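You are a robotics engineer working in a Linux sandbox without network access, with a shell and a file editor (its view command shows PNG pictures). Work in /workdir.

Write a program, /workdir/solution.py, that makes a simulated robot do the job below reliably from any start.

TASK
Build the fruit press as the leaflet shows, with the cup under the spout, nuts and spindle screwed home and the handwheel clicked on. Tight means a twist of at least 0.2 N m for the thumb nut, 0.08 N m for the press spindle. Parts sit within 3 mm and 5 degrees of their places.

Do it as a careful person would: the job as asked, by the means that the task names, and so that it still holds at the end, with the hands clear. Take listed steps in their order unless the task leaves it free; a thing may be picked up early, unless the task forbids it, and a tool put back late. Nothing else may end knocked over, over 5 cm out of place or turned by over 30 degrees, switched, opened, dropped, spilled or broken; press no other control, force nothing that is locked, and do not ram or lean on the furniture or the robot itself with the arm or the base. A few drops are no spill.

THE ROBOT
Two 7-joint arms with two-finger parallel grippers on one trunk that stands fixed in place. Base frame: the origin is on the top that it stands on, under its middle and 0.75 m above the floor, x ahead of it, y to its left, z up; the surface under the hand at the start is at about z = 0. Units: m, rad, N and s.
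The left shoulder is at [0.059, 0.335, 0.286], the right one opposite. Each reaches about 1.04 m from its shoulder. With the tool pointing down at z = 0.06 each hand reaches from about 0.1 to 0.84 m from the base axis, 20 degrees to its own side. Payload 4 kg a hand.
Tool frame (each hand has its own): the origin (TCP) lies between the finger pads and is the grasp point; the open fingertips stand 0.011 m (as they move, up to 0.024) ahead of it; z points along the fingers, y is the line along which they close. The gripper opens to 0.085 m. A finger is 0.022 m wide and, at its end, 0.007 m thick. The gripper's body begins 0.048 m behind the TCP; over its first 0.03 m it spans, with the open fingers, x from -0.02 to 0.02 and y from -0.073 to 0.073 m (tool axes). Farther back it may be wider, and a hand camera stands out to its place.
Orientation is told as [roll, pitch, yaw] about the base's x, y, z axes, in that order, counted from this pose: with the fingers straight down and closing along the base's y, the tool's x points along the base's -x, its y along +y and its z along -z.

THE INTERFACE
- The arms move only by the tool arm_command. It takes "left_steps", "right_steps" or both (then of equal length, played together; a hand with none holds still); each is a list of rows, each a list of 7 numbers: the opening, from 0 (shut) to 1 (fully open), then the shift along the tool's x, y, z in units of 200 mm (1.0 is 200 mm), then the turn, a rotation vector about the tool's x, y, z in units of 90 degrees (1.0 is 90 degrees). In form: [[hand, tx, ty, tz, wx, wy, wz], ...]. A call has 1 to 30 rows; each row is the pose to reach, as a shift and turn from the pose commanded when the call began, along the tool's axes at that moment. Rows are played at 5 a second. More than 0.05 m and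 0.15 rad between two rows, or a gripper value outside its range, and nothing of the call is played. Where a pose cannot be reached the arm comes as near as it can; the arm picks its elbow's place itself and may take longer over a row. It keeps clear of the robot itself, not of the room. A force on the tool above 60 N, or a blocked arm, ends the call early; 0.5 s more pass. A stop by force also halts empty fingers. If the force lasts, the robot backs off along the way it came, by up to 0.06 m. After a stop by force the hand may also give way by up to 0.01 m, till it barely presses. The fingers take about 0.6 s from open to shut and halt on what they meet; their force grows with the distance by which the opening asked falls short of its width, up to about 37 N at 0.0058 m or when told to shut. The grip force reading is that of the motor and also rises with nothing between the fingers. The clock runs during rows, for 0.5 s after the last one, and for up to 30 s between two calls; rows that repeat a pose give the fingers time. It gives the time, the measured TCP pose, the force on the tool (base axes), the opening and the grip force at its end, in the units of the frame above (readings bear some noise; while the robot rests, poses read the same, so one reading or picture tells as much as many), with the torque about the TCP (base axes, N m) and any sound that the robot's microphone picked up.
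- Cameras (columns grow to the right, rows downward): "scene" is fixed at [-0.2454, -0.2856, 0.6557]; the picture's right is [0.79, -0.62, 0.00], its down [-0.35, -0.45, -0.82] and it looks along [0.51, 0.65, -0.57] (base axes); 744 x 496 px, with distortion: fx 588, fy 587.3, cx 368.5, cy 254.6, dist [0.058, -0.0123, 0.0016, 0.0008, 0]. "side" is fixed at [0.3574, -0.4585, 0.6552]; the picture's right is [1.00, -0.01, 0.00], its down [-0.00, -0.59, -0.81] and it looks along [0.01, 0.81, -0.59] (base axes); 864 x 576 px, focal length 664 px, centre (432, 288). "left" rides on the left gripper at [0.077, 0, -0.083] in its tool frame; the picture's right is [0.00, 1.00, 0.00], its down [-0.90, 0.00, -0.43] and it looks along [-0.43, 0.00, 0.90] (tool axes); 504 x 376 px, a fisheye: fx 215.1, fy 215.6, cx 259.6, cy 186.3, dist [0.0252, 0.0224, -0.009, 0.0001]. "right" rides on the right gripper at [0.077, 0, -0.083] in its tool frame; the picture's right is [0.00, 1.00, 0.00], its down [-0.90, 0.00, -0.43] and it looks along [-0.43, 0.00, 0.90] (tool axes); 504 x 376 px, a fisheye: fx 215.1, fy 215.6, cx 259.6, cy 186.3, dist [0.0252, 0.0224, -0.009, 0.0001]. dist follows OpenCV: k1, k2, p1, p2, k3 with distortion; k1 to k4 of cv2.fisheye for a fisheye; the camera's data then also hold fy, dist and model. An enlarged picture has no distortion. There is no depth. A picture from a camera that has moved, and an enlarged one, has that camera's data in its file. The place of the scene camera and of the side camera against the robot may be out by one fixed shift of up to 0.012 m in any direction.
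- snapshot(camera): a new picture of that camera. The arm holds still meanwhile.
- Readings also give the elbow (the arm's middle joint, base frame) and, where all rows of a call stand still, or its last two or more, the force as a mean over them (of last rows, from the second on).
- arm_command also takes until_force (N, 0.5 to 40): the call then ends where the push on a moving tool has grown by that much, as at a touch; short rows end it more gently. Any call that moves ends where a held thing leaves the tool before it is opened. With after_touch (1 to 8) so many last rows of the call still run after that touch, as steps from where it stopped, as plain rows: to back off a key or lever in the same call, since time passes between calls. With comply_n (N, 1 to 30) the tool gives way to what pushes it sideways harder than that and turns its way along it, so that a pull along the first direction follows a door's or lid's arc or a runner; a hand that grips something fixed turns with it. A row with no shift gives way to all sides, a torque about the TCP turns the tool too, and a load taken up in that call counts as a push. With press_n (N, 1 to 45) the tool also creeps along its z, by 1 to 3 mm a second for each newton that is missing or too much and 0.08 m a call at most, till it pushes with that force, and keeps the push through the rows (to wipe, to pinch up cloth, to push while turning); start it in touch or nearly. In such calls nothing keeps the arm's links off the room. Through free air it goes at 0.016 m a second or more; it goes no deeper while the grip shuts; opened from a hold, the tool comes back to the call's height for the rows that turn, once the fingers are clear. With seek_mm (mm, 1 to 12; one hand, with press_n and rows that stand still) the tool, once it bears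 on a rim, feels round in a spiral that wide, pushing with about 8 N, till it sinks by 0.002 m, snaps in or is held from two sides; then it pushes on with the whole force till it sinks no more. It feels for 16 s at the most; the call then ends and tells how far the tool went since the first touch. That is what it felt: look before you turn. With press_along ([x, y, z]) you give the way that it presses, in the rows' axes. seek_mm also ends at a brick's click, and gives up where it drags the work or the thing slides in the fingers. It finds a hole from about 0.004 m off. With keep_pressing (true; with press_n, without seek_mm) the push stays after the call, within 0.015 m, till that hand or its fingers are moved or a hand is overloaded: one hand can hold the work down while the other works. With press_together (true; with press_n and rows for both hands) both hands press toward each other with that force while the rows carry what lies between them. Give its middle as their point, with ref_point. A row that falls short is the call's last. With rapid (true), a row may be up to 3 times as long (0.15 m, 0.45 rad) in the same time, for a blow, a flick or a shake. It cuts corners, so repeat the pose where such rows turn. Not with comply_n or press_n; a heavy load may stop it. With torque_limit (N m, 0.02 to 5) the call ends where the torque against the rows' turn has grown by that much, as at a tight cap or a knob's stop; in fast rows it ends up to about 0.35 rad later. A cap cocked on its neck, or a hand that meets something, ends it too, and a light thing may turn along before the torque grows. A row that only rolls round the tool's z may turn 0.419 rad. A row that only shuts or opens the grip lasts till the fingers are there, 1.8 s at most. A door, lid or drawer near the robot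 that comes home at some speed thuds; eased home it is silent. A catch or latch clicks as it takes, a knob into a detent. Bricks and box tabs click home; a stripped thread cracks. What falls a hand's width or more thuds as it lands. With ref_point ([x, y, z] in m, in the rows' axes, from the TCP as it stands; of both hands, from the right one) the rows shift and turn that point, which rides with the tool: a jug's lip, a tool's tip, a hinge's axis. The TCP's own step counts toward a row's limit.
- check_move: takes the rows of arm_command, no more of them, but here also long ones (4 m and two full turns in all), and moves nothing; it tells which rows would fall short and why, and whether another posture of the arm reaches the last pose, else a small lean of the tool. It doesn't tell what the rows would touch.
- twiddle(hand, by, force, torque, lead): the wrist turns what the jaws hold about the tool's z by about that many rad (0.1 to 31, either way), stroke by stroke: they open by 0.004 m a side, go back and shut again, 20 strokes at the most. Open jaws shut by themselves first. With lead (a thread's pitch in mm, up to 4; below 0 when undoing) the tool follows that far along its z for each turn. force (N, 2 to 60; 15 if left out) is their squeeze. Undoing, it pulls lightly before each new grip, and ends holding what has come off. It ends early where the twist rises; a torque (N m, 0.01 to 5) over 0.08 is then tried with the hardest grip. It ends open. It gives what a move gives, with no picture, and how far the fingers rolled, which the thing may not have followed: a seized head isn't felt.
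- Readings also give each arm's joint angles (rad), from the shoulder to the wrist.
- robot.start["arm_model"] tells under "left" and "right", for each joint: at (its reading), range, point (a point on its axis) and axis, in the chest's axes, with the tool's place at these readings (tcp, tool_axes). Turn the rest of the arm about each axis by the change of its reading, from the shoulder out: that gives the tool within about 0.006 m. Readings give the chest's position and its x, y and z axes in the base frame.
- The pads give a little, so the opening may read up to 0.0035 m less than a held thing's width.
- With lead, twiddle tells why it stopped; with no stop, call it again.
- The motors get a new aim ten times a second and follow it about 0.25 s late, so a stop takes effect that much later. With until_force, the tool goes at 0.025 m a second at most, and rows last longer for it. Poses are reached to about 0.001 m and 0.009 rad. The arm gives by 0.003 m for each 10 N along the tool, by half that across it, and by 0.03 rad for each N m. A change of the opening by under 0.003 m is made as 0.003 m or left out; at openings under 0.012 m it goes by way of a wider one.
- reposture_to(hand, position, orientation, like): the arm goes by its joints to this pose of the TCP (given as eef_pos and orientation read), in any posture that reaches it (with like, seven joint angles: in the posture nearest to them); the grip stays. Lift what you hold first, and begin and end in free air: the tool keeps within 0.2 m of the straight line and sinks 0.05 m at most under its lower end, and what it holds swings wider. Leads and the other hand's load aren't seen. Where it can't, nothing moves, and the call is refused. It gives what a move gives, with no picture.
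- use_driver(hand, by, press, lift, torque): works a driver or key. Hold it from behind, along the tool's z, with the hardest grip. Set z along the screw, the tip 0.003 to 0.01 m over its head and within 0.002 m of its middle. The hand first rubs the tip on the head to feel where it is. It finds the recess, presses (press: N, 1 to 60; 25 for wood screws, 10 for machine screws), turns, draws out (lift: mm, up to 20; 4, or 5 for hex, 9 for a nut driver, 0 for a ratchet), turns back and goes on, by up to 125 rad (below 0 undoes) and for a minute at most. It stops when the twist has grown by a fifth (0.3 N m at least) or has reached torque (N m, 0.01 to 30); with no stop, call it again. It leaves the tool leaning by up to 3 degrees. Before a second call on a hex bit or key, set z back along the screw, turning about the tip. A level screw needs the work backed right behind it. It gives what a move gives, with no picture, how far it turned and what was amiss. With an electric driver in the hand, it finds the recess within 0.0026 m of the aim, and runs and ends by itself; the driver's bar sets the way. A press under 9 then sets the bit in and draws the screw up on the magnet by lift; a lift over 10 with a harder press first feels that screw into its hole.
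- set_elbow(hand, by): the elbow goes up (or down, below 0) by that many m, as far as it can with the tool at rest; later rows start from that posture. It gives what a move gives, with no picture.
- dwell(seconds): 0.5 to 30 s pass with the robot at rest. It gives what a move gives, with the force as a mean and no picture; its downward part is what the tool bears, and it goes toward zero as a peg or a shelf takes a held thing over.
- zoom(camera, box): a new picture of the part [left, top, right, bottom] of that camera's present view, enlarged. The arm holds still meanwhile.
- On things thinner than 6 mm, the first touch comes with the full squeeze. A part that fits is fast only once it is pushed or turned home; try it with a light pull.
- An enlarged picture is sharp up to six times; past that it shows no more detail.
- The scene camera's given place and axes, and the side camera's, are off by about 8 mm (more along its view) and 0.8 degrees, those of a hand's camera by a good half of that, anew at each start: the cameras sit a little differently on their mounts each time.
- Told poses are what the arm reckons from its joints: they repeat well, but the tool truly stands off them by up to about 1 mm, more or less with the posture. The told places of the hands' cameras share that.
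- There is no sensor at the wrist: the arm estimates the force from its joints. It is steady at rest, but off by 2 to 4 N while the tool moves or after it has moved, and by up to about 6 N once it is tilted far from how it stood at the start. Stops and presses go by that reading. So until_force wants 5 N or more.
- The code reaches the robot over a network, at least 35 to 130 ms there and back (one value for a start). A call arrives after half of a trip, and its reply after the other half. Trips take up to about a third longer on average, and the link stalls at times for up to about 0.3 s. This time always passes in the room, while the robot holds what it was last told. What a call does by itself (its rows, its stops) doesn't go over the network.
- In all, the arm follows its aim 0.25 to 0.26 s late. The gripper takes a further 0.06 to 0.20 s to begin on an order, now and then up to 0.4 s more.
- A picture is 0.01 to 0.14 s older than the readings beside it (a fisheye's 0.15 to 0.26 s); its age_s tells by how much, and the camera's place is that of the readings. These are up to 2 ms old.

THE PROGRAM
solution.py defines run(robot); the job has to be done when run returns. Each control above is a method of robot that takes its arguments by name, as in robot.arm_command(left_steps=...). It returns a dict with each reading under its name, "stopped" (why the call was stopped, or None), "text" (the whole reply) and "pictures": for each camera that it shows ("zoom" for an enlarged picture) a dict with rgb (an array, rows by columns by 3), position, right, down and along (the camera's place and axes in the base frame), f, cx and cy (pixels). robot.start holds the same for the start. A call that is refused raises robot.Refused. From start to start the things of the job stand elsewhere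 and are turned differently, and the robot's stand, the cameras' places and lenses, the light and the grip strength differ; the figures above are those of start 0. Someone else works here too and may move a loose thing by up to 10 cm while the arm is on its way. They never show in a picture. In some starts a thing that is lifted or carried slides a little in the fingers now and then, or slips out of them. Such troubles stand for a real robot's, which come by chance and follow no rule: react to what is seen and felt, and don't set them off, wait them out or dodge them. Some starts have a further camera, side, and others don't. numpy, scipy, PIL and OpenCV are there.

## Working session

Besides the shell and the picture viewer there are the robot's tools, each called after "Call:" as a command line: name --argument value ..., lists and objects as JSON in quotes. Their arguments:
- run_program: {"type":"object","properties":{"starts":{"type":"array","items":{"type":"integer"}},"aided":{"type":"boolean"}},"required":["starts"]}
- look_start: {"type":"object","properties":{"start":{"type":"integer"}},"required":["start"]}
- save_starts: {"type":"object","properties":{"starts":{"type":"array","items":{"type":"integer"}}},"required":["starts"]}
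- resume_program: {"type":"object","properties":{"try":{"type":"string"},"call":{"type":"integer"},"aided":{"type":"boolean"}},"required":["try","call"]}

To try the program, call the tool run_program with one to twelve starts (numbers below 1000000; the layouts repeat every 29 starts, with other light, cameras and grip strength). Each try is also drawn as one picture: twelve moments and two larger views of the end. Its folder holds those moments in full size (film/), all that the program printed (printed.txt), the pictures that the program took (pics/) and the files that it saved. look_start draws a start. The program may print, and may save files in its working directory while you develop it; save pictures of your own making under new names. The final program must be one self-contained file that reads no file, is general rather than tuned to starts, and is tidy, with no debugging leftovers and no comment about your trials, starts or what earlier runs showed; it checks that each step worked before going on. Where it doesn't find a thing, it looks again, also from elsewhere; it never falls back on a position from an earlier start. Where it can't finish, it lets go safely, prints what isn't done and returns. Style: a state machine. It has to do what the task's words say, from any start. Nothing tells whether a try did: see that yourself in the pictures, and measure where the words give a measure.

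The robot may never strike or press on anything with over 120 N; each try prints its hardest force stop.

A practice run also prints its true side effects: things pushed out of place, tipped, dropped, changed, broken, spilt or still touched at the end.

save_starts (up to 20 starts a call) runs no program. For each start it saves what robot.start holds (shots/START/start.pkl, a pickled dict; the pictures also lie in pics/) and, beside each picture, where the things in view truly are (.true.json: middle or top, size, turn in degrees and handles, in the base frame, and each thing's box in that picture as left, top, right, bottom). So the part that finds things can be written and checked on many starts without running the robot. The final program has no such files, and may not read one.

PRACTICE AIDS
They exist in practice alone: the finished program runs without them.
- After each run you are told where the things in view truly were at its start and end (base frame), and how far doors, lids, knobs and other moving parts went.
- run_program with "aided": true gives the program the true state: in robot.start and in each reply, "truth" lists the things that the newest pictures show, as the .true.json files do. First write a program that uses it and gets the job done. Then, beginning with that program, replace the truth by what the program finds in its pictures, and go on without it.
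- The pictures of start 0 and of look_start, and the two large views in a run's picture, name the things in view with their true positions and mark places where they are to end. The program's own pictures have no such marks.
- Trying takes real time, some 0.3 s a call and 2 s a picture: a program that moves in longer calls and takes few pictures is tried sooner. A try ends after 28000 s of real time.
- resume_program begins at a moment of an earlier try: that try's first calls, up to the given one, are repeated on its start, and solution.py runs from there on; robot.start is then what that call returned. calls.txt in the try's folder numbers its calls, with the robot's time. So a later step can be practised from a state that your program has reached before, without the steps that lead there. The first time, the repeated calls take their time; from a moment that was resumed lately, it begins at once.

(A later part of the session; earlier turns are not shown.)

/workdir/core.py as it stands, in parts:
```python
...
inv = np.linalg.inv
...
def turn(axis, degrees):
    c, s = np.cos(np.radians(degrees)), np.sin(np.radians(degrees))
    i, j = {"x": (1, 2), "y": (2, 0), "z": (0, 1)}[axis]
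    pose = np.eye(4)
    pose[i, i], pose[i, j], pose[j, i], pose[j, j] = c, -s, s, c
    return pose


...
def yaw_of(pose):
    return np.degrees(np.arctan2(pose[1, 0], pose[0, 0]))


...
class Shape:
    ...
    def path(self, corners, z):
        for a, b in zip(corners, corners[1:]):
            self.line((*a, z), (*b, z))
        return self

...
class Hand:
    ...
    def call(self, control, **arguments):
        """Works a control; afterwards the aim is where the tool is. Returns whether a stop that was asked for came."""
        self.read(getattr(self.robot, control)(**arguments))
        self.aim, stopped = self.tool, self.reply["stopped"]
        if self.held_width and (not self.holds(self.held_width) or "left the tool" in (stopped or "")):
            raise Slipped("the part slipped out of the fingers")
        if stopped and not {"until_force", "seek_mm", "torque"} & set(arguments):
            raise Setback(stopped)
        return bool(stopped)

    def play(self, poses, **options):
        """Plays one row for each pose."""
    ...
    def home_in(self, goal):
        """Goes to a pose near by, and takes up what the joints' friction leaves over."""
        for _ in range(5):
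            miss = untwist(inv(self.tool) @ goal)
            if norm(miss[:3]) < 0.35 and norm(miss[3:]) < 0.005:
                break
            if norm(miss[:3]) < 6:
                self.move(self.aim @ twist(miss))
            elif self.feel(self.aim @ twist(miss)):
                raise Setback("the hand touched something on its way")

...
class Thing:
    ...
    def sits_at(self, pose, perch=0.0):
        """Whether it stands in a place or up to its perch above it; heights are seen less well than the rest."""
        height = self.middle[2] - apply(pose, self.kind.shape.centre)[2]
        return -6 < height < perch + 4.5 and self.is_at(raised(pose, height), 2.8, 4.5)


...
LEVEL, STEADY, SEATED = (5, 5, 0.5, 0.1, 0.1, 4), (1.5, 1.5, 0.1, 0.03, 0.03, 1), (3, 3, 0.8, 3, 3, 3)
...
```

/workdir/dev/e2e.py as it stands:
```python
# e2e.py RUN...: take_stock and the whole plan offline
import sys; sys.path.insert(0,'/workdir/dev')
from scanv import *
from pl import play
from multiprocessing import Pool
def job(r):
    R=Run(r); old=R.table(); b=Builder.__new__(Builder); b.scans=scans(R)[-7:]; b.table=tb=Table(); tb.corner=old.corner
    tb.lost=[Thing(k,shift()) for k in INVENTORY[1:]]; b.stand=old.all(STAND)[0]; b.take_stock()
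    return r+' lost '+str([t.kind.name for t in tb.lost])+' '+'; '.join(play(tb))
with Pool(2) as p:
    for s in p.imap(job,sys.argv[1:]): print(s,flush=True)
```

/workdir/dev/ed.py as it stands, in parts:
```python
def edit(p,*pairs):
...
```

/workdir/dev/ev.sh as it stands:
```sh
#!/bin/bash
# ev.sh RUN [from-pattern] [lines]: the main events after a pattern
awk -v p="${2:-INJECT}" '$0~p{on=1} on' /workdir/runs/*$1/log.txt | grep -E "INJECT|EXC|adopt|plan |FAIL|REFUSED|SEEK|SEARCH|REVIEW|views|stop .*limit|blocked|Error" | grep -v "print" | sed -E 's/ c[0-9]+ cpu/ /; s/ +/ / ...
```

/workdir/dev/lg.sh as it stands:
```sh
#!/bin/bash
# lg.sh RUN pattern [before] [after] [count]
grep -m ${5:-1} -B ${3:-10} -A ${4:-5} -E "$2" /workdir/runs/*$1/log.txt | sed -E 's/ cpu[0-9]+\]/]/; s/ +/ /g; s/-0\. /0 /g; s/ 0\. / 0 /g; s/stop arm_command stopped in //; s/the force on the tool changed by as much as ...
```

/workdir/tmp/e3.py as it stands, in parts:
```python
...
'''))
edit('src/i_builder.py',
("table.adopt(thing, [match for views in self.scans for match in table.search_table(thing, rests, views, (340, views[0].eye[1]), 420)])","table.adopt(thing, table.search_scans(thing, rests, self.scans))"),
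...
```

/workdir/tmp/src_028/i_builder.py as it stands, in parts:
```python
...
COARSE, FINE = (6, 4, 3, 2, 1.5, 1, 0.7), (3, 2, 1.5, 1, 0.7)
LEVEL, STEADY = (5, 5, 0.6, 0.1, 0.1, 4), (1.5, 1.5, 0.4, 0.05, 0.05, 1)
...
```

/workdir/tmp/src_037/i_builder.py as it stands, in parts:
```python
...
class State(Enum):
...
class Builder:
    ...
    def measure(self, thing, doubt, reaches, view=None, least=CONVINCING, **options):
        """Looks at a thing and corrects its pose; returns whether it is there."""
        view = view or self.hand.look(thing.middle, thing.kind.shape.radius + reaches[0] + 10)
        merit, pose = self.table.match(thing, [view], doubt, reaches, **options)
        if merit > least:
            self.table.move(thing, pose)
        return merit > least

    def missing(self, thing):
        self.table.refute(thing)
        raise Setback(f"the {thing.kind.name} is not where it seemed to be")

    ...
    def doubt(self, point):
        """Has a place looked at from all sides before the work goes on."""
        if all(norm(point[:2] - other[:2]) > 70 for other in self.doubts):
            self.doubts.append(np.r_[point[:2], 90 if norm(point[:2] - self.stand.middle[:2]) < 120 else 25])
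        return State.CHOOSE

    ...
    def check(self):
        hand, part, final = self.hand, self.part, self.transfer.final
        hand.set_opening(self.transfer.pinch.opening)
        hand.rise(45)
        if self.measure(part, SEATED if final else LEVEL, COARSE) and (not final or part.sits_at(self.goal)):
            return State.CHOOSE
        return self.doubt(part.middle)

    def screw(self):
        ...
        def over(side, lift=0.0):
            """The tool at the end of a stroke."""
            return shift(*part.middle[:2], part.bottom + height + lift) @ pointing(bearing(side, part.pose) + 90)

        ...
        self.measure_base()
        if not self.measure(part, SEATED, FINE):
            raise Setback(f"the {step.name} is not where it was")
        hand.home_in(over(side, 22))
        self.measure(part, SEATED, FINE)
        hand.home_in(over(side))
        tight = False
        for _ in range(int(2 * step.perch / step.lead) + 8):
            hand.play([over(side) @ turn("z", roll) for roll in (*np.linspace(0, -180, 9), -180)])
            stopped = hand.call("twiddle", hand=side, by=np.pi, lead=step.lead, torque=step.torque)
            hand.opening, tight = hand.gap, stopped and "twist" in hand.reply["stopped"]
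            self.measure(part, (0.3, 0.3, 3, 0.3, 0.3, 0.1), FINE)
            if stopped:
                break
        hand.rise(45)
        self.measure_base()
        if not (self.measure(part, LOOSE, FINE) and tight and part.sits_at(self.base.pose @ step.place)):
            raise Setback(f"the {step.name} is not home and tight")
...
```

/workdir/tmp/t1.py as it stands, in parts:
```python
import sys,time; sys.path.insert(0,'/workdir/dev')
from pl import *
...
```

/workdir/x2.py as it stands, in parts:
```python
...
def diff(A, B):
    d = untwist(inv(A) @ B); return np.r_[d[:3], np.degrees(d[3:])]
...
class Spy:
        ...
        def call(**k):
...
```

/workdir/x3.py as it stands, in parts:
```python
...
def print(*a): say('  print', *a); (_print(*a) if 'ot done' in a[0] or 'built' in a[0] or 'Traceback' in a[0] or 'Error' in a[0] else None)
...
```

```bash
cd /workdir; bash dev/lg.sh 037_start18 "did not close" 0 26 | grep -v "print\|RECOVER\|CHOOSE" | cut -c1-150; sed -n '676,681p' runs/037_start18/calls.txt | cut -c1-200; echo; sed -n '678,682p' runs/037_start15/calls.txt | cut -c1-220; bash dev/lg.sh 037_start9 "v78 held" 3 12 | grep -v "print\|RECOVER\|CHOOSE" | cut -c1-150
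```

```text
[1229 c680] EXC Setback the fingers did not close on the nut
[1231 c681] REVIEW thumb nut 1 right [193.1 385.8 25. ]
[1267 c695] views [182, 183, 184]
[1267 c695] v184 many stand OK 0.83 d [-0.6 -0.2 -0.2 0 -0.1 -1. ] -> [383.3 475.3 -0.1 0 -0.1 172.3]
[1267 c695] v184 many rack OK 0.71 (0.71 0.66 of 6) d [ 0.3 -1.8 0.3 0 0. 0.1] -> [236. 223.5 0.4 0 0 69.3]
[1267 c695] v184 many cup OK 0.98 d [-1.6 -1.5 0 0.2 0.1 0 ] -> [289.1 487.7 14. 0.2 0.1 173.3]
[1267 c695] v184 many nut FAIL 0.00 d [0 0 0 0 0. -0.] -> [193.1 385.8 0 0 0 -75. ]
[1267 c695] adopt True nut 0.97 [181. 463.4 -0.1 0 0 0 ] next ['0.56', '0.56']
[1267 c695] plan thumb_nut_1 nut left cost 6.8 w 27.6 lean 24 24 [ 181. 463.4 -0.1 0 0 -135. ] [ 373. 392.8 190.4 0 0 -171.7]
[1267 c695] APPROACH thumb nut 1 left 
[1274 c698] v185 measure nut OK 1.00 (1.00 0.71 of 1) d [-0.1 -0.7 0 0 0 0 ] -> [ 180.6 463.9 -0.1 0 0 -135. ]
[1274 c698] GRIP thumb nut 1 left 
[1280 c701] v186 measure nut OK 1.00 d [ 0.3 0.3 0 0 0 0 ] -> [ 180.6 463.5 -0.1 0 0 -135. ]
[1292 c709] CARRY thumb nut 1 left 
[1292 c710] v187 held nut OK 0.69 (0.69 0.72 of 6) d [-0.1 0 0.1 0 0.3 0 ] -> [ 181.3 464.4 34.6 0.1 0.3 -135.1]
[1297 c712] SEAT thumb nut 1 left 
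[1297 c713] v188 base yoke OK 0.82 d [-0.4 -0.2 0 0 0. -0.1] -> [382.5 475.6 166. 0 0. -96.8]
[1297 c714] v189 held nut OK 0.64 (0.64 0.69 of 6) d [-0.1 0 0.1 0 0.3 0 ] -> [ 373. 393.6 240.4 -0.1 0.2 -171.6]
[1305 c720] v190 base yoke OK 0.98 d [-0.3 0.2 0 0 0. 0 ] -> [382.7 475.9 166. 0 0. -96.8]
[1305 c721] v191 held nut OK 0.68 (0.68 0.73 of 6) d [-0.1 0 0.1 0 0.3 0 ] -> [ 372.4 393.1 210.1 -0.1 0.1 -171.6]
[1314 c727] CHECK thumb nut 1 left 
[1317 c730] v192 measure nut OK 0.94 d [-0.5 0 -0.1 0 0.4 0 ] -> [ 373.6 392.9 190.3 0 0.2 -171.6]
676 1223.3 s arm_command
677 1223.3 s zoom
678 1225.8 s arm_command
679 1227.3 s arm_command
680 1228.9 s arm_command
681 1230.6 s arm_command

678 1271.5 s zoom
679 1275.6 s arm_command
680 1295.6 s twiddle
681 1295.7 s zoom
682 1297.6 s arm_command
[507 c221] CARRY pan right 
[507 c222] v77 held pan OK 0.94 d [ 0.1 0 -0.2 0.1 -0.1 0 ] -> [ 379.7 151.1 57.1 179.9 0.2 -138.4]
[529 c227] PUT_DOWN pan right 
[529 c228] v78 held pan FAIL 0.45 (0.45 0.55 of 6) d [ 0.3 -0.1 -0.1 0 0.1 0.1] -> [ 331.9 191.2 78.4 -0.4 -59.8 -179.7]
[534 c230] row 9 (right hand): TOUCH None
[534 c230] CHECK pan right 
[537 c233] v79 measure pan FAIL 0.31 d [-0.5 -0.4 0.9 -0.2 0 -0.1] -> [332.6 191.2 53.7 0 -60. 179.7]
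[537 c233] REVIEW pan right [335.5 190.7 25. ]
[576 c245] views [80, 81, 82]
[576 c245] v82 many pan FAIL 0.50 d [-1.3 -1. -0.3 -0.1 -0.9 -0.7] -> [332. 191.8 52.4 1.1 -60.9 178.6]
[576 c245] plan pan pan left cost 12.1 w 3.5 lean 32 36 [331.6 190.7 53.7 0 -60. 180. ] [ 382.6 -38.8 60. 0 0 -169.3]
[576 c245] APPROACH pan left 
[583 c248] v83 measure pan FAIL 0.44 (0.44 0.43 of 5) d [ 0.2 -2.1 -0.2 -1.5 0 -0.9] -> [331.3 192.8 53.7 0 -60. 178.2]
[583 c248] EXC Setback the pan is not where it seemed to be
```

```bash
cd /workdir; export OMP_NUM_THREADS=1 OPENCV_FOR_THREADS_NUM=1; cat > tmp/e1.py <<'E'
import sys; sys.path.insert(0,'/workdir/dev')
from ed import edit
edit('src/i_builder.py',
('''        if self.measure(part, SEATED if final else LEVEL, COARSE) and (not final or part.sits_at(self.goal)):
            return State.CHOOSE
        return self.doubt(part.middle)
''','''        if not self.measure(part, SEATED if final else LEVEL, COARSE):
            self.missing(part)
        return self.doubt(part.middle) if final and not part.sits_at(self.goal) else State.CHOOSE
'''),
('''            hand.play([over(side) @ turn("z", roll) for roll in (*np.linspace(0, -180, 9), -180)])
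''','''            roll = yaw_of(inv(over(side)) @ hand.aim)
            hand.play([over(side) @ turn("z", back) for back in (*np.linspace(roll, -180, int(roll / 22.5 + 9.5)), -180)])
'''))
E
python3 tmp/e1.py; python3 build.py x2.py x3.py; python3 - <<'E'
import numpy as np
for r in np.arange(-180,181,0.25):
    l=np.linspace(r,-180,int(r/22.5+9.5)); s=abs(np.diff(np.r_[l,-180])).max()
    if s>23.9: print(r,len(l),s,end='; ')
E
```

```text
2089 lines
-156.0 2 24.0; -155.75 2 24.25; -155.5 2 24.5; -155.25 2 24.75; -155.0 2 25.0; -154.75 2 25.25; -154.5 2 25.5; -154.25 2 25.75; -154.0 2 26.0; -153.75 2 26.25; -153.5 2 26.5; -153.25 2 26.75; -153.0 2 27.0; -152.75 2 27.25; -152.5 2 27.5; -152.25 2 27.75; -152.0 2 28.0; -151.75 2 28.25; -151.5 2 28.5; -151.25 2 28.75; -151.0 2 29.0; -150.75 2 29.25; -150.5 2 29.5; -150.25 2 29.75; -150.0 2 30.0; -149.75 2 30.25; -149.5 2 30.5; -149.25 2 30.75; -149.0 2 31.0; -148.75 2 31.25; -148.5 2 31.5; -148.25 2 31.75; -148.0 2 32.0; -147.75 2 32.25; -147.5 2 32.5; -147.25 2 32.75; -147.0 2 33.0; -146.75 2 33.25; -146.5 2 33.5; -132.0 3 24.0; -131.75 3 24.125; -131.5 3 24.25; -131.25 3 24.375; -131.0 3 24.5; -130.75 3 24.625; -130.5 3 24.75; -130.25 3 24.875; -130.0 3 25.0; -129.75 3 25.125; -129.5 3 25.25; -129.25 3 25.375; -129.0 3 25.5; -128.75 3 25.625; -128.5 3 25.75; -128.25 3 25.875; -128.0 3 26.0; -127.75 3 26.125; -127.5 3 26.25; -127.25 3 26.375; -127.0 3 26.5; -126.75 3 26.625; -126.5 3 26.75; -126.25 3 26.875; -126.0 3 27.0; -125.75 3 27.125; -125.5 3 27.25; -125.25 3 27.375; -125.0 3 27.5; -124.75 3 27.625; -124.5 3 27.75; -124.25 3 27.875; -124.0 3 28.0; -108.25 4 23.916666666666686; -108.0 4 24.0; -107.75 4 24.083333333333343; -107.5 4 24.166666666666686; -107.25 4 24.25; -107.0 4 24.333333333333343; -106.75 4 24.416666666666686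; -106.5 4 24.5; -106.25 4 24.583333333333343; -106.0 4 24.666666666666686; -105.75 4 24.75; -105.5 4 24.833333333333343; -105.25 4 24.916666666666686; -105.0 4 25.0; -104.75 4 25.083333333333343; -104.5 4 25.166666666666686; -104.25 4 25.25; -104.0 4 25.333333333333343; -103.75 4 25.416666666666686; -103.5 4 25.5; -103.25 4 25.583333333333343; -103.0 4 25.666666666666686; -102.75 4 25.75; -102.5 4 25.833333333333343; -102.25 4 25.916666666666686; -102.0 4 26.0; -101.75 4 26.083333333333343; -101.5 4 26.16666666666667; -84.25 5 23.9375; -84.0 5 24.0; -83.75 5 24.0625; -83.5 5 24.125; -83.25 5 24.1875; -83.0 5 24.25; -82.75 5 24.3125; -82.5 5 24.375; -82.25 5 24.4375; -82.0 5 24.5; -81.75 5 24.5625; -81.5 5 24.625; -81.25 5 24.6875; -81.0 5 24.75; -80.75 5 24.8125; -80.5 5 24.875; -80.25 5 24.9375; -80.0 5 25.0; -79.75 5 25.0625; -79.5 5 25.125; -79.25 5 25.1875; -79.0 5 25.25; -60.5 6 23.900000000000006; -60.25 6 23.950000000000017; -60.0 6 24.0; -59.75 6 24.05000000000001; -59.5 6 24.10000000000001; -59.25 6 24.150000000000006; -59.0 6 24.200000000000017; -58.75 6 24.25; -58.5 6 24.30000000000001; -58.25 6 24.35000000000001; -58.0 6 24.400000000000006; -57.75 6 24.450000000000017; -57.5 6 24.5; -57.25 6 24.55000000000001; -57.0 6 24.60000000000001; -56.75 6 24.650000000000006; -56.5 6 24.700000000000017; -36.5 7 23.916666666666686; -36.25 7 23.958333333333343; -36.0 7 24.0; -35.75 7 24.041666666666686; -35.5 7 24.083333333333343; -35.25 7 24.125; -35.0 7 24.166666666666686; -34.75 7 24.208333333333343; -34.5 7 24.25; -34.25 7 24.291666666666686; -34.0 7 24.333333333333343; -12.5 8 23.928571428571445; -12.25 8 23.964285714285722; -12.0 8 24.0; -11.75 8 24.035714285714306; -11.5 8 24.071428571428584; 
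```

```bash
cd /workdir; export OMP_NUM_THREADS=1 OPENCV_FOR_THREADS_NUM=1; cat > tmp/e1.py <<'E'
import sys; sys.path.insert(0,'/workdir/dev')
from ed import edit
edit('src/i_builder.py',
(('            roll = yaw_of(inv(over(side)) @ hand.aim)','            stopped = hand.call("twiddle"'),
'''            rolls = np.arange(yaw_of(inv(over(side)) @ hand.aim), -180, -23)
            hand.play([over(side) @ turn("z", roll) for roll in (*rolls, -180, -180)])
'''))
E
python3 tmp/e1.py; python3 build.py x2.py x3.py; grep -n -B2 -A6 "rolls = " src/i_builder.py; timeout 300 python3 dev/e2e.py runs/037_start3 | cut -c1-120; cp -r src tmp/src_038
```

```text
2089 lines
455-        tight = False
456-        for _ in range(int(2 * step.perch / step.lead) + 8):
457:            rolls = np.arange(yaw_of(inv(over(side)) @ hand.aim), -180, -23)
458-            hand.play([over(side) @ turn("z", roll) for roll in (*rolls, -180, -180)])
459-            stopped = hand.call("twiddle", hand=side, by=np.pi, lead=step.lead, torque=step.torque)
460-            hand.opening, tight = hand.gap, stopped and "twist" in hand.reply["stopped"]
461-            self.measure(part, (0.3, 0.3, 3, 0.3, 0.3, 0.1), FINE)
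462-            if stopped:
463-                break
runs/037_start3 lost [] cup r 0 w42 0/0; pan r 6 w3.5 24/24; stave l 4 w36 0/0; stave l 4 w36 0/0; stave l 0 w8 0/0; sta
```

Call:
run_program --starts '[88,91,93,94,95,97,99,101,103,106]' --aided true

```text
start 88: the program ran to its end; ended at 2030 s after 1009 calls; force stops 0; side effects: none; picture: runs/038_start88/film.png
truly, at the start (base frame, m): press stand middle [0.341, -0.033, 0.101], turned -89.0 degrees; juice cup middle [0.246, 0.115, 0.02], turned 84.0 degrees; juice pan middle [0.373, 0.179, 0.012], turned -91.0 degrees; oak stave middle [0.214, -0.184, 0.047], turned -102.0 degrees; oak stave middle [0.199, -0.255, 0.047], turned -102.0 degrees; oak stave middle [0.253, -0.192, 0.047], turned -102.0 degrees; oak stave middle [0.238, -0.263, 0.047], turned -102.0 degrees; oak stave middle [0.292, -0.2, 0.047], turned -102.0 degrees; oak stave middle [0.278, -0.271, 0.047], turned -102.0 degrees; basket hoop middle [0.055, 0.17, 0.008], turned 112.0 degrees; press plunger middle [0.4, -0.217, 0.039], turned -77.0 degrees; press yoke middle [0.148, -0.02, 0.01], turned 121.0 degrees; thumb nut middle [0.34, 0.345, 0.008], turned 94.0 degrees; thumb nut middle [0.129, -0.245, 0.008], turned 22.0 degrees; press spindle middle [0.111, -0.15, 0.014], turned 179.0 degrees; handwheel middle [0.615, -0.304, 0.009], turned 128.0 degrees
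truly, at the end (base frame, m): press stand middle [0.341, -0.033, 0.101], turned -89.0 degrees; juice cup middle [0.276, -0.034, 0.033], turned -31.0 degrees; juice pan middle [0.358, -0.031, 0.072], turned -88.0 degrees; oak stave middle [0.406, -0.05, 0.099], turned -118.0 degrees; oak stave middle [0.336, -0.012, 0.099], turned -119.0 degrees; oak stave middle [0.37, 0.009, 0.099], turned -178.0 degrees; oak stave middle [0.338, -0.052, 0.099], turned -58.0 degrees; oak stave middle [0.372, -0.07, 0.099], turned -178.0 degrees; oak stave middle [0.405, -0.01, 0.099], turned -58.0 degrees; basket hoop middle [0.372, -0.031, 0.129], turned -31.0 degrees; press plunger middle [0.373, -0.03, 0.115], turned -50.0 degrees; press yoke middle [0.372, -0.031, 0.176], turned 91.0 degrees; thumb nut middle [0.37, 0.051, 0.19], turned 32.0 degrees; thumb nut middle [0.373, -0.115, 0.19], turned -94.0 degrees; press spindle middle [0.372, -0.031, 0.187], turned 42.0 degrees; handwheel middle [0.372, -0.031, 0.211], turned 136.0 degrees
The fruit press is built.

start 91: the program ran to its end; ended at 2028 s after 999 calls; force stops 0; side effects: none; picture: runs/038_start91/film.png
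truly, at the start (base frame, m): press stand middle [0.391, 0.013, 0.101], turned -83.0 degrees; juice cup middle [0.327, 0.268, 0.02], turned 90.0 degrees; juice pan middle [0.483, 0.351, 0.012], turned -37.0 degrees; oak stave middle [0.286, -0.213, 0.047], turned -93.0 degrees; oak stave middle [0.282, -0.285, 0.047], turned -93.0 degrees; oak stave middle [0.326, -0.215, 0.047], turned -93.0 degrees; oak stave middle [0.322, -0.287, 0.047], turned -93.0 degrees; oak stave middle [0.366, -0.217, 0.047], turned -93.0 degrees; oak stave middle [0.362, -0.289, 0.047], turned -93.0 degrees; basket hoop middle [0.196, 0.203, 0.008], turned -15.0 degrees; press plunger middle [0.112, 0.027, 0.039], turned 61.0 degrees; press yoke middle [0.232, 0.013, 0.01], turned -92.0 degrees; thumb nut middle [0.143, -0.062, 0.008], turned 151.0 degrees; thumb nut middle [0.168, -0.293, 0.008], turned 32.0 degrees; press spindle middle [0.459, -0.194, 0.014], turned -84.0 degrees; handwheel middle [0.558, -0.271, 0.009], turned -46.0 degrees
truly, at the end (base frame, m): press stand middle [0.391, 0.013, 0.101], turned -83.0 degrees; juice cup middle [0.326, 0.005, 0.033], turned 52.0 degrees; juice pan middle [0.409, 0.016, 0.072], turned -83.0 degrees; oak stave middle [0.458, 0.001, 0.099], turned -113.0 degrees; oak stave middle [0.385, 0.034, 0.099], turned -113.0 degrees; oak stave middle [0.417, 0.058, 0.099], turned 7.0 degrees; oak stave middle [0.389, -0.006, 0.099], turned -53.0 degrees; oak stave middle [0.426, -0.022, 0.099], turned 7.0 degrees; oak stave middle [0.454, 0.042, 0.099], turned -53.0 degrees; basket hoop middle [0.422, 0.018, 0.129], turned -23.0 degrees; press plunger middle [0.422, 0.018, 0.115], turned 75.0 degrees; press yoke middle [0.422, 0.017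, 0.176], turned -83.0 degrees; thumb nut middle [0.431, -0.065, 0.19], turned -10.0 degrees; thumb nut middle [0.411, 0.099, 0.19], turned -31.0 degrees; press spindle middle [0.422, 0.017, 0.187], turned -85.0 degrees; handwheel middle [0.422, 0.017, 0.211], turned -32.0 degrees
The fruit press is built.

start 93: the program ran to its end; ended at 1878 s after 971 calls; force stops 0; side effects: none; picture: runs/038_start93/film.png
truly, at the start (base frame, m): press stand middle [0.371, 0.028, 0.101], turned -88.0 degrees; juice cup middle [0.139, 0.194, 0.02], turned -89.0 degrees; juice pan middle [0.433, 0.235, 0.012], turned -91.0 degrees; oak stave middle [0.273, -0.167, 0.047], turned -90.0 degrees; oak stave middle [0.274, -0.239, 0.047], turned -90.0 degrees; oak stave middle [0.313, -0.167, 0.047], turned -90.0 degrees; oak stave middle [0.314, -0.239, 0.047], turned -90.0 degrees; oak stave middle [0.353, -0.167, 0.047], turned -90.0 degrees; oak stave middle [0.354, -0.239, 0.047], turned -90.0 degrees; basket hoop middle [0.259, 0.272, 0.008], turned -88.0 degrees; press plunger middle [0.434, -0.161, 0.039], turned 172.0 degrees; press yoke middle [0.213, 0.009, 0.01], turned -92.0 degrees; thumb nut middle [0.222, 0.162, 0.008], turned 26.0 degrees; thumb nut middle [0.152, -0.102, 0.008], turned 78.0 degrees; press spindle middle [0.124, -0.185, 0.014], turned 162.0 degrees; handwheel middle [0.579, -0.228, 0.009], turned -54.0 degrees
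truly, at the end (base frame, m): press stand middle [0.37, 0.028, 0.101], turned -88.0 degrees; juice cup middle [0.304, 0.027, 0.033], turned -109.0 degrees; juice pan middle [0.387, 0.029, 0.072], turned -89.0 degrees; oak stave middle [0.435, 0.011, 0.099], turned -119.0 degrees; oak stave middle [0.365, 0.049, 0.099], turned -119.0 degrees; oak stave middle [0.399, 0.07, 0.099], turned 2.0 degrees; oak stave middle [0.366, 0.008, 0.099], turned -59.0 degrees; oak stave middle [0.401, -0.01, 0.099], turned 2.0 degrees; oak stave middle [0.433, 0.051, 0.099], turned -59.0 degrees; basket hoop middle [0.4, 0.03, 0.129], turned -88.0 degrees; press plunger middle [0.401, 0.029, 0.115], turned -175.0 degrees; press yoke middle [0.401, 0.029, 0.176], turned -89.0 degrees; thumb nut middle [0.398, 0.112, 0.19], turned -27.0 degrees; thumb nut middle [0.403, -0.054, 0.19], turned 86.0 degrees; press spindle middle [0.401, 0.029, 0.187], turned 48.0 degrees; handwheel middle [0.401, 0.029, 0.211], turned 45.0 degrees
The fruit press is built.

start 94: the program ran to its end; ended at 1902 s after 979 calls; force stops 0; side effects: none; picture: runs/038_start94/film.png
truly, at the start (base frame, m): press stand middle [0.403, 0.033, 0.101], turned -83.0 degrees; juice cup middle [0.281, 0.362, 0.02], turned 170.0 degrees; juice pan middle [0.428, 0.291, 0.012], turned 150.0 degrees; oak stave middle [0.203, -0.181, 0.047], turned -82.0 degrees; oak stave middle [0.213, -0.252, 0.047], turned -82.0 degrees; oak stave middle [0.243, -0.175, 0.047], turned -82.0 degrees; oak stave middle [0.252, -0.247, 0.047], turned -82.0 degrees; oak stave middle [0.282, -0.17, 0.047], turned -82.0 degrees; oak stave middle [0.292, -0.241, 0.047], turned -82.0 degrees; basket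 hoop middle [0.152, 0.206, 0.008], turned -4.0 degrees; press plunger middle [0.442, -0.146, 0.039], turned -1.0 degrees; press yoke middle [0.168, 0.033, 0.01], turned 167.0 degrees; thumb nut middle [0.259, 0.105, 0.008], turned -110.0 degrees; thumb nut middle [0.125, -0.056, 0.008], turned 140.0 degrees; press spindle middle [0.374, -0.191, 0.014], turned -92.0 degrees; handwheel middle [0.511, -0.323, 0.009], turned -123.0 degrees
truly, at the end (base frame, m): press stand middle [0.403, 0.033, 0.101], turned -83.0 degrees; juice cup middle [0.338, 0.025, 0.033], turned 110.0 degrees; juice pan middle [0.42, 0.035, 0.072], turned -82.0 degrees; oak stave middle [0.464, 0.061, 0.099], turned -52.0 degrees; oak stave middle [0.396, 0.052, 0.099], turned -112.0 degrees; oak stave middle [0.427, 0.076, 0.099], turned -172.0 degrees; oak stave middle [0.402, 0.012, 0.099], turned -52.0 degrees; oak stave middle [0.439, -0.002, 0.099], turned 8.0 degrees; oak stave middle [0.47, 0.022, 0.099], turned -112.0 degrees; basket hoop middle [0.432, 0.037, 0.129], turned 38.0 degrees; press plunger middle [0.433, 0.037, 0.115], turned 14.0 degrees; press yoke middle [0.432, 0.036, 0.176], turned -83.0 degrees; thumb nut middle [0.443, -0.046, 0.19], turned -155.0 degrees; thumb nut middle [0.423, 0.119, 0.19], turned 172.0 degrees; press spindle middle [0.432, 0.036, 0.187], turned -46.0 degrees; handwheel middle [0.432, 0.036, 0.211], turned -104.0 degrees
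The fruit press is built.

start 95: the program ran to its end; ended at 1355 s after 554 calls; force stops 0; side effects: none; picture: runs/038_start95/film.png
truly, at the start (base frame, m): press stand middle [0.394, 0.22, 0.101], turned -93.0 degrees; juice cup middle [0.107, 0.473, 0.02], turned -171.0 degrees; juice pan middle [0.4, 0.428, 0.012], turned 9.0 degrees; oak stave middle [0.255, 0.004, 0.047], turned -97.0 degrees; oak stave middle [0.247, -0.068, 0.047], turned -97.0 degrees; oak stave middle [0.295, -0.001, 0.047], turned -97.0 degrees; oak stave middle [0.286, -0.072, 0.047], turned -97.0 degrees; oak stave middle [0.335, -0.005, 0.047], turned -97.0 degrees; oak stave middle [0.326, -0.077, 0.047], turned -97.0 degrees; basket hoop middle [0.408, 0.603, 0.008], turned 80.0 degrees; press plunger middle [0.426, 0.025, 0.039], turned -81.0 degrees; press yoke middle [0.111, 0.173, 0.01], turned -97.0 degrees; thumb nut middle [0.227, 0.156, 0.008], turned 4.0 degrees; thumb nut middle [0.247, 0.425, 0.008], turned -171.0 degrees; press spindle middle [0.482, -0.157, 0.014], turned 172.0 degrees; handwheel middle [0.562, -0.083, 0.009], turned -70.0 degrees
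truly, at the end (base frame, m): press stand middle [0.394, 0.22, 0.101], turned -93.0 degrees; juice cup middle [0.327, 0.225, 0.033], turned 111.0 degrees; juice pan middle [0.411, 0.219, 0.072], turned -94.0 degrees; oak stave middle [0.457, 0.196, 0.099], turned -124.0 degrees; oak stave middle [0.391, 0.24, 0.099], turned -124.0 degrees; oak stave middle [0.427, 0.257, 0.099], turned 176.0 degrees; oak stave middle [0.388, 0.201, 0.099], turned -64.0 degrees; oak stave middle [0.422, 0.178, 0.099], turned -4.0 degrees; oak stave middle [0.46, 0.236, 0.099], turned -64.0 degrees; basket hoop middle [0.489, 0.325, 0.017], turned -117.0 degrees; press plunger middle [0.426, 0.025, 0.039], turned -81.0 degrees; press yoke middle [0.111, 0.173, 0.01], turned -97.0 degrees; thumb nut middle [0.227, 0.156, 0.008], turned 4.0 degrees; thumb nut middle [0.247, 0.425, 0.008], turned -171.0 degrees; press spindle middle [0.482, -0.157, 0.014], turned 172.0 degrees; handwheel middle [0.562, -0.083, 0.009], turned -70.0 degrees
ABORT
Not done: hoop, plunger, yoke, thumb nut 1, thumb nut 2, spindle, handwheel

start 97: the program ran to its end; ended at 1618 s after 836 calls; force stops 0; side effects: none; picture: runs/038_start97/film.png
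truly, at the start (base frame, m): press stand middle [0.39, 0.005, 0.101], turned -90.0 degrees; juice cup middle [0.25, 0.365, 0.02], turned 80.0 degrees; juice pan middle [0.552, 0.282, 0.012], turned -92.0 degrees; oak stave middle [0.222, -0.203, 0.047], turned -70.0 degrees; oak stave middle [0.247, -0.271, 0.047], turned -70.0 degrees; oak stave middle [0.26, -0.19, 0.047], turned -70.0 degrees; oak stave middle [0.284, -0.258, 0.047], turned -70.0 degrees; oak stave middle [0.297, -0.176, 0.047], turned -70.0 degrees; oak stave middle [0.322, -0.244, 0.047], turned -70.0 degrees; basket hoop middle [0.287, 0.186, 0.008], turned 180.0 degrees; press plunger middle [0.429, -0.166, 0.039], turned -81.0 degrees; press yoke middle [0.157, -0.011, 0.01], turned -98.0 degrees; thumb nut middle [0.42, 0.432, 0.008], turned 114.0 degrees; thumb nut middle [0.426, 0.166, 0.008], turned -10.0 degrees; press spindle middle [0.231, -0.075, 0.014], turned 129.0 degrees; handwheel middle [0.633, -0.327, 0.009], turned 128.0 degrees
truly, at the end (base frame, m): press stand middle [0.39, 0.006, 0.101], turned -90.0 degrees; juice cup middle [0.324, 0.005, 0.033], turned 28.0 degrees; juice pan middle [0.408, 0.006, 0.072], turned -90.0 degrees; oak stave middle [0.455, 0.025, 0.099], turned -59.0 degrees; oak stave middle [0.386, 0.025, 0.099], turned -120.0 degrees; oak stave middle [0.42, 0.045, 0.099], turned -180.0 degrees; oak stave middle [0.387, -0.015, 0.099], turned -60.0 degrees; oak stave middle [0.421, -0.034, 0.099], turned 0.0 degrees; oak stave middle [0.455, -0.013, 0.099], turned -120.0 degrees; basket hoop middle [0.42, 0.006, 0.129], turned 150.0 degrees; press plunger middle [0.42, 0.005, 0.115], turned -71.0 degrees; press yoke middle [0.42, 0.006, 0.176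], turned -90.0 degrees; thumb nut middle [0.421, 0.088, 0.19], turned 119.0 degrees; thumb nut middle [0.42, -0.078, 0.19], turned -47.0 degrees; press spindle middle [0.42, 0.006, 0.187], turned 47.0 degrees; handwheel middle [0.42, 0.006, 0.211], turned -142.0 degrees
The fruit press is built.

start 99: the program ran to its end; ended at 1559 s after 777 calls; force stops 0; side effects: none; picture: runs/038_start99/film.png
truly, at the start (base frame, m): press stand middle [0.34, 0.014, 0.101], turned -4.0 degrees; juice cup middle [0.143, 0.099, 0.02], turned 91.0 degrees; juice pan middle [0.407, 0.209, 0.012], turned -85.0 degrees; oak stave middle [0.215, -0.16, 0.047], turned -94.0 degrees; oak stave middle [0.21, -0.232, 0.047], turned -94.0 degrees; oak stave middle [0.255, -0.163, 0.047], turned -94.0 degrees; oak stave middle [0.25, -0.235, 0.047], turned -94.0 degrees; oak stave middle [0.295, -0.165, 0.047], turned -94.0 degrees; oak stave middle [0.29, -0.237, 0.047], turned -94.0 degrees; basket hoop middle [0.2, 0.252, 0.008], turned -177.0 degrees; press plunger middle [0.424, -0.172, 0.039], turned -170.0 degrees; press yoke middle [0.12, -0.065, 0.01], turned -102.0 degrees; thumb nut middle [0.282, 0.376, 0.008], turned -44.0 degrees; thumb nut middle [0.352, -0.323, 0.008], turned -173.0 degrees; press spindle middle [0.237, -0.311, 0.014], turned -175.0 degrees; handwheel middle [0.567, -0.36, 0.009], turned -120.0 degrees
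truly, at the end (base frame, m): press stand middle [0.34, 0.014, 0.101], turned -4.0 degrees; juice cup middle [0.335, -0.053, 0.033], turned 95.0 degrees; juice pan middle [0.342, 0.03, 0.072], turned -4.0 degrees; oak stave middle [0.365, 0.076, 0.099], turned -34.0 degrees; oak stave middle [0.32, 0.011, 0.099], turned -34.0 degrees; oak stave middle [0.303, 0.046, 0.099], turned -94.0 degrees; oak stave middle [0.36, 0.008, 0.099], turned 26.0 degrees; oak stave middle [0.382, 0.041, 0.099], turned -95.0 degrees; oak stave middle [0.325, 0.079, 0.099], turned 26.0 degrees; basket hoop middle [0.364, 0.23, 0.008], turned -150.0 degrees; press plunger middle [0.424, -0.172, 0.039], turned -170.0 degrees; press yoke middle [0.12, -0.065, 0.01], turned -102.0 degrees; thumb nut middle [0.282, 0.376, 0.008], turned -44.0 degrees; thumb nut middle [0.352, -0.323, 0.008], turned -173.0 degrees; press spindle middle [0.237, -0.311, 0.014], turned -175.0 degrees; handwheel middle [0.567, -0.36, 0.009], turned -120.0 degrees
ABORT
Not done: hoop, plunger, yoke, thumb nut 1, thumb nut 2, spindle, handwheel

start 101: the program ran to its end; ended at 1919 s after 954 calls; force stops 0; side effects: none; picture: runs/038_start101/film.png
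truly, at the start (base frame, m): press stand middle [0.374, 0.069, 0.101], turned -80.0 degrees; juice cup middle [0.34, 0.445, 0.02], turned -148.0 degrees; juice pan middle [0.412, 0.285, 0.012], turned -94.0 degrees; oak stave middle [0.269, -0.166, 0.047], turned -81.0 degrees; oak stave middle [0.28, -0.237, 0.047], turned -81.0 degrees; oak stave middle [0.309, -0.16, 0.047], turned -81.0 degrees; oak stave middle [0.32, -0.231, 0.047], turned -81.0 degrees; oak stave middle [0.348, -0.154, 0.047], turned -81.0 degrees; oak stave middle [0.359, -0.225, 0.047], turned -81.0 degrees; basket hoop middle [0.235, 0.345, 0.008], turned 173.0 degrees; press plunger middle [0.5, -0.31, 0.039], turned -70.0 degrees; press yoke middle [0.151, 0.111, 0.01], turned 116.0 degrees; thumb nut middle [0.28, 0.234, 0.008], turned 36.0 degrees; thumb nut middle [0.2, -0.268, 0.008], turned 152.0 degrees; press spindle middle [0.137, -0.042, 0.014], turned -127.0 degrees; handwheel middle [0.443, -0.112, 0.009], turned -168.0 degrees
truly, at the end (base frame, m): press stand middle [0.375, 0.07, 0.101], turned -79.0 degrees; juice cup middle [0.31, 0.059, 0.033], turned -176.0 degrees; juice pan middle [0.391, 0.073, 0.072], turned -80.0 degrees; oak stave middle [0.441, 0.06, 0.099], turned 70.0 degrees; oak stave middle [0.367, 0.088, 0.099], turned -111.0 degrees; oak stave middle [0.397, 0.114, 0.099], turned 9.0 degrees; oak stave middle [0.373, 0.05, 0.099], turned -51.0 degrees; oak stave middle [0.41, 0.035, 0.099], turned 9.0 degrees; oak stave middle [0.434, 0.1, 0.099], turned -50.0 degrees; basket hoop middle [0.405, 0.073, 0.129], turned 39.0 degrees; press plunger middle [0.405, 0.074, 0.115], turned -38.0 degrees; press yoke middle [0.404, 0.076, 0.176], turned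 100.0 degrees; thumb nut middle [0.42, -0.006, 0.19], turned -23.0 degrees; thumb nut middle [0.389, 0.157, 0.19], turned 174.0 degrees; press spindle middle [0.404, 0.076, 0.187], turned -106.0 degrees; handwheel middle [0.404, 0.075, 0.211], turned -142.0 degrees
The fruit press is built.

start 103: the program ran to its end; ended at 2376 s after 1012 calls; force stops 0; side effects: none; picture: runs/038_start103/film.png
truly, at the start (base frame, m): press stand middle [0.396, 0.024, 0.101], turned -89.0 degrees; juice cup middle [0.111, 0.145, 0.02], turned 97.0 degrees; juice pan middle [0.378, 0.23, 0.012], turned -90.0 degrees; oak stave middle [0.254, -0.142, 0.047], turned -95.0 degrees; oak stave middle [0.248, -0.214, 0.047], turned -95.0 degrees; oak stave middle [0.294, -0.145, 0.047], turned -95.0 degrees; oak stave middle [0.288, -0.217, 0.047], turned -95.0 degrees; oak stave middle [0.334, -0.149, 0.047], turned -95.0 degrees; oak stave middle [0.327, -0.221, 0.047], turned -95.0 degrees; basket hoop middle [0.217, 0.304, 0.008], turned 29.0 degrees; press plunger middle [0.48, -0.401, 0.039], turned 94.0 degrees; press yoke middle [0.235, 0.039, 0.01], turned -79.0 degrees; thumb nut middle [0.467, -0.119, 0.008], turned 14.0 degrees; thumb nut middle [0.174, -0.253, 0.008], turned 151.0 degrees; press spindle middle [0.406, -0.115, 0.014], turned -12.0 degrees; handwheel middle [0.501, -0.284, 0.009], turned 23.0 degrees
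truly, at the end (base frame, m): press stand middle [0.39, 0.021, 0.101], turned -93.0 degrees; juice cup middle [0.324, 0.025, 0.033], turned 12.0 degrees; juice pan middle [0.407, 0.021, 0.072], turned -92.0 degrees; oak stave middle [0.45, 0.002, 0.099], turned -122.0 degrees; oak stave middle [0.385, 0.042, 0.099], turned -123.0 degrees; oak stave middle [0.421, 0.06, 0.099], turned -2.0 degrees; oak stave middle [0.384, 0.002, 0.099], turned -63.0 degrees; oak stave middle [0.417, -0.015, 0.1], turned -2.0 degrees; oak stave middle [0.455, 0.039, 0.099], turned -62.0 degrees; basket hoop middle [0.419, 0.022, 0.129], turned 29.0 degrees; press plunger middle [0.418, 0.023, 0.115], turned 157.0 degrees; press yoke middle [0.42, 0.02, 0.176], turned -93.0 degrees; thumb nut middle [0.415, -0.063, 0.19], turned -46.0 degrees; thumb nut middle [0.424, 0.103, 0.19], turned 143.0 degrees; press spindle middle [0.518, 0.022, 0.014], turned 166.0 degrees; handwheel middle [0.501, -0.284, 0.009], turned 23.0 degrees
ABORT
Not done: yoke, spindle, handwheel

start 106: the program ran to its end; ended at 1896 s after 973 calls; force stops 0; side effects: none; picture: runs/038_start106/film.png
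truly, at the start (base frame, m): press stand middle [0.337, 0.261, 0.101], turned -106.0 degrees; juice cup middle [0.234, 0.578, 0.02], turned -49.0 degrees; juice pan middle [0.372, 0.47, 0.012], turned -90.0 degrees; oak stave middle [0.229, 0.09, 0.047], turned -91.0 degrees; oak stave middle [0.228, 0.018, 0.047], turned -91.0 degrees; oak stave middle [0.269, 0.089, 0.047], turned -91.0 degrees; oak stave middle [0.268, 0.017, 0.047], turned -91.0 degrees; oak stave middle [0.309, 0.088, 0.047], turned -91.0 degrees; oak stave middle [0.308, 0.016, 0.047], turned -91.0 degrees; basket hoop middle [0.111, 0.548, 0.008], turned 71.0 degrees; press plunger middle [0.46, -0.108, 0.039], turned -86.0 degrees; press yoke middle [0.161, 0.292, 0.01], turned 91.0 degrees; thumb nut middle [0.044, 0.23, 0.008], turned 33.0 degrees; thumb nut middle [0.072, 0.16, 0.008], turned -175.0 degrees; press spindle middle [0.273, -0.073, 0.014], turned -177.0 degrees; handwheel middle [0.432, 0.059, 0.009], turned -78.0 degrees
truly, at the end (base frame, m): press stand middle [0.337, 0.261, 0.101], turned -106.0 degrees; juice cup middle [0.273, 0.28, 0.033], turned -124.0 degrees; juice pan middle [0.353, 0.257, 0.072], turned -106.0 degrees; oak stave middle [0.393, 0.225, 0.099], turned -136.0 degrees; oak stave middle [0.337, 0.281, 0.099], turned 44.0 degrees; oak stave middle [0.376, 0.292, 0.099], turned -15.0 degrees; oak stave middle [0.327, 0.243, 0.099], turned -76.0 degrees; oak stave middle [0.355, 0.215, 0.099], turned -16.0 degrees; oak stave middle [0.403, 0.263, 0.099], turned -76.0 degrees; basket hoop middle [0.366, 0.253, 0.129], turned 15.0 degrees; press plunger middle [0.366, 0.252, 0.115], turned -61.0 degrees; press yoke middle [0.365, 0.253, 0.176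], turned 74.0 degrees; thumb nut middle [0.389, 0.332, 0.19], turned 37.0 degrees; thumb nut middle [0.343, 0.173, 0.19], turned 132.0 degrees; press spindle middle [0.365, 0.253, 0.187], turned -135.0 degrees; handwheel middle [0.365, 0.253, 0.211], turned -64.0 degrees
The fruit press is built.
```

```bash
cd /workdir; rm -rf runs/038*/pics; for d in runs/038*; do echo "== $(basename $d): $(grep -E 'INJECT|EXC|SEEK|SEARCH|REFUSED' $d/log.txt | grep -v 'injected' | sed -E 's/ c[0-9]+ cpu[0-9]+\]//; s/ +/ /g; s/EXC (Setback|Slipped) (the )?//; s/is not where it seemed to be/MISSING/; s/(REFUSED).*/\1/; s/(SEARCH).*/\1/; s/(INJECT [a-z]+).*/\1/; s/part slipped out of the fingers/REAL/; s/no hand can take the ([a-z]+).*/NOHAND/; s/hand touched something on its way/TOUCH/' | tr '\n' ';' | cut -c1-480)"; done
```

```text
== 038_start101: [261 INJECT pan;[502 INJECT stave;[792 INJECT hoop;[994 SEEK;
== 038_start103: [788 INJECT nut;[1045 nut MISSING;[1073 SEARCH;[1402 INJECT spindle;[1435 NOHAND;[1499 NOHAND;[1567 TOUCH;[1646 fingers met something on their way round the spindle;[1742 fingers did not close on the spindle;[1908 NOHAND;[1953 NOHAND;[1990 SEARCH;[2054 SEARCH;[2170 SEARCH;[2234 SEARCH;
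== 038_start106: [427 INJECT stave;[1220 hand has no room where it is to go;
== 038_start88: [201 INJECT cup;[425 INJECT pan;[849 SEEK;[882 SEEK;[949 INJECT hoop;[1139 yoke MISSING;
== 038_start91: [255 INJECT pan;[912 INJECT nut;[1572 INJECT spindle;
== 038_start93: [198 INJECT cup;[314 INJECT cup;[410 INJECT cup;
== 038_start94: [1312 INJECT spindle;[1341 SEARCH;[1444 INJECT spindle;[1467 SEARCH;[1768 INJECT handwheel;
== 038_start95: [254 INJECT pan;[748 INJECT hoop;[776 NOHAND;[874 hand has no room where it is to go;[930 hand has no room where it is to go;[993 hand has no room where it is to go;[1054 hand has no room where it is to go;[1115 hand has no room where it is to go;[1173 hand has no room where it is to go;[1223 hand has no room where it is to go;[1288 hand has no room where it is to go;[1355 hand has no room where it is to go;
== 038_start97: 
== 038_start99: [260 REAL;[322 INJECT pan;[783 INJECT hoop;[908 REAL;[991 fingers did not close on the hoop;[1054 fingers did not close on the hoop;[1124 fingers did not close on the hoop;[1193 fingers did not close on the hoop;[1258 fingers did not close on the hoop;[1320 fingers did not close on the hoop;[1385 fingers did not close on the hoop;[1507 SEEK;[1539 SEEK;[1540 hoop does not go into its place;
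```

```bash
cd /workdir; bash dev/ev.sh 038_start95 "INJECT hoop" 16 130; bash dev/lg.sh 038_start95 "no room" 5 0 | cut -c1-140; echo; bash dev/ev.sh 038_start99 "INJECT hoop" 14 130;  bash dev/lg.sh 038_start99 "did not close" 6 0 | cut -c1-140;  bash dev/lg.sh 038_start99 "does not go" 26 0 | grep -v "print\|base\|held" | cut -c1-140
```

```text
[748 131] INJECT hoop 0.73 [ 480 316 253 0 0 -152]
[751 131] EXC Slipped injected
[753 131] REVIEW hoop left [480 316 25 ]
[776 132] views [134, 135, 136]
[776 163] adopt True hoop 0.69 [490 326 25 177 9 32] next ['0.69', '0.68']
[776 199] EXC Setback no hand can take the hoop to its place
[776 199] REVIEW hoop left [489 325 25 ]
[835 200] views [137, 138, 139]
[835 242] plan hoop hoop right cost 75 w 12 lean 27 59 RELAY [ 490 326 25 -170 -2 152] [192 71 48 -90 0 45 ]
[874 242] EXC Setback the hand has no room where it is to go
[874 242] REVIEW hoop right [489 325 25 ]
[898 244] views [140, 141, 142]
[898 281] plan hoop hoop left cost 76 w 12 lean 27 59 RELAY [ 490 326 25 -170 -2 152] [217 324 48 -90 -60 180 ]
[930 281] EXC Setback the hand has no room where it is to go
[930 281] REVIEW hoop left [489 325 25 ]
[961 282] views [143, 144, 145]
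[835 c474] v139 many pan OK 0.89 d [-0.4 -0.6 0 -0.2 0.2 -0.1] -> [424.3 218.4 60. -0.2 0.2 176.4]
[835 c474] v139 many hoop OK 0.76 (0.76 0.71 of 5) d [ 0.4 0.3 -1.3 0.4 -1.3 -0.1] -> [491.1 326.1 26.5 177.6 10.5 32.8]
[835 c474] CHOOSE hoop left 
[835 c474] plan hoop hoop right cost 75.2 w 12 lean 27 59 RELAY [ 490.5 326. 25.3 -170.6 -2.2 152.8] [192.8 71.2 48.5 -90. 0 45. ]
[835 c474] APPROACH hoop left 
[874 c477] EXC Setback the hand has no room where it is to go

[783 127] INJECT hoop 0.70 [320 118 211 0 -0 -73]
[786 127] EXC Slipped injected
[788 127] REVIEW hoop right [320 118 90 ]
[808 129] views [130, 131, 132]
[808 159] adopt True hoop 0.80 [ 322 152 5 9 -1 -162] next ['0.74', '0.74']
[808 160] plan hoop hoop right cost 9 w 12 lean 9 0 [322 152 5 6 7 138] [342 43 121 0 0 86 ]
[850 202] plan hoop hoop left cost 68 w 12 lean 30 59 RELAY [322 154 21 177 8 77] [338 239 48 90 60 -45 ]
[908 204] EXC Slipped the part slipped out of the fingers
[910 204] REVIEW hoop left [334 147 25 ]
[938 205] views [136, 137, 138]
[938 231] adopt True hoop 0.73 [319 191 -0 0 0 17] next ['0.58', '0.50']
[938 232] plan hoop hoop right cost 8 w 12 lean 0 0 [319 191 -0 0 0 137] [342 43 121 0 0 86 ]
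[991 233] EXC Setback the fingers did not close on the hoop
[993 233] REVIEW hoop right [318 191 25 ]
[938 c505] CHOOSE hoop left 
[938 c505] plan hoop hoop right cost 8.2 w 12 lean 0 0 [319.3 191.7 -0.9 0 0 137.6] [342.6 43. 121. 0 0 86. ]
[938 c505] APPROACH hoop left 
[973 c510] v139 measure hoop OK 0.76 (0.76 0.76 of 7) d [ 0.1 1.1 0.1 0 0 -1.9] -> [318.5 191. -0.8 0 0 135.7]
[973 c510] GRIP hoop right 
[980 c514] v140 measure hoop OK 0.76 (0.76 0.76 of 6) d [-0.3 -0.4 0.1 0 0 -0.2] -> [318.9 191. -0.7 0 0 135.5]
[991 c522] EXC Setback the fingers did not close on the hoop
[1416 c698] v173 many pan OK 0.96 d [ 0.5 0 -1.9 0 0. -0.1] -> [342.6 42.5 58.1 0.1 0 -94.1]
[1416 c698] v173 many hoop OK 0.83 (0.79 0.83 of 5) d [-3.5 -2.2 -1.2 1.3 0 -0.1] -> [309.1 186.5 -1.9 1.4 0 -45. ]
[1416 c698] CHOOSE hoop right 
[1416 c698] plan hoop hoop right cost 14.4 w 12 lean 0 0 [313.1 185.6 -0.7 0 0 -44.9] [342.6 43. 121. 0 0. -94. ]
[1416 c698] APPROACH hoop right 
[1433 c702] v174 measure hoop OK 0.83 (0.83 0.65 of 1) d [-3.6 -2.8 0 0 0 -0.1] -> [308.6 186.2 -0.7 0 0 -45.1]
[1433 c702] GRIP hoop right 
[1442 c708] v175 measure hoop OK 0.72 (0.72 0.70 of 6) d [ 0.5 1.2 -0.1 0 0 -0.1] -> [309.8 186.7 -0.8 0 0 -45.2]
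[1452 c714] CARRY hoop right 
[1459 c718] SEAT hoop right 
[1475 c733] row 5 (right hand): TOUCH None
[1490 c748] row 5 (right hand): TOUCH None
[1507 c749] SEEK
[1522 c763] row 6 (right hand): TOUCH None
[1539 c764] SEEK
[1540 c765] EXC Setback the hoop does not go into its place
```

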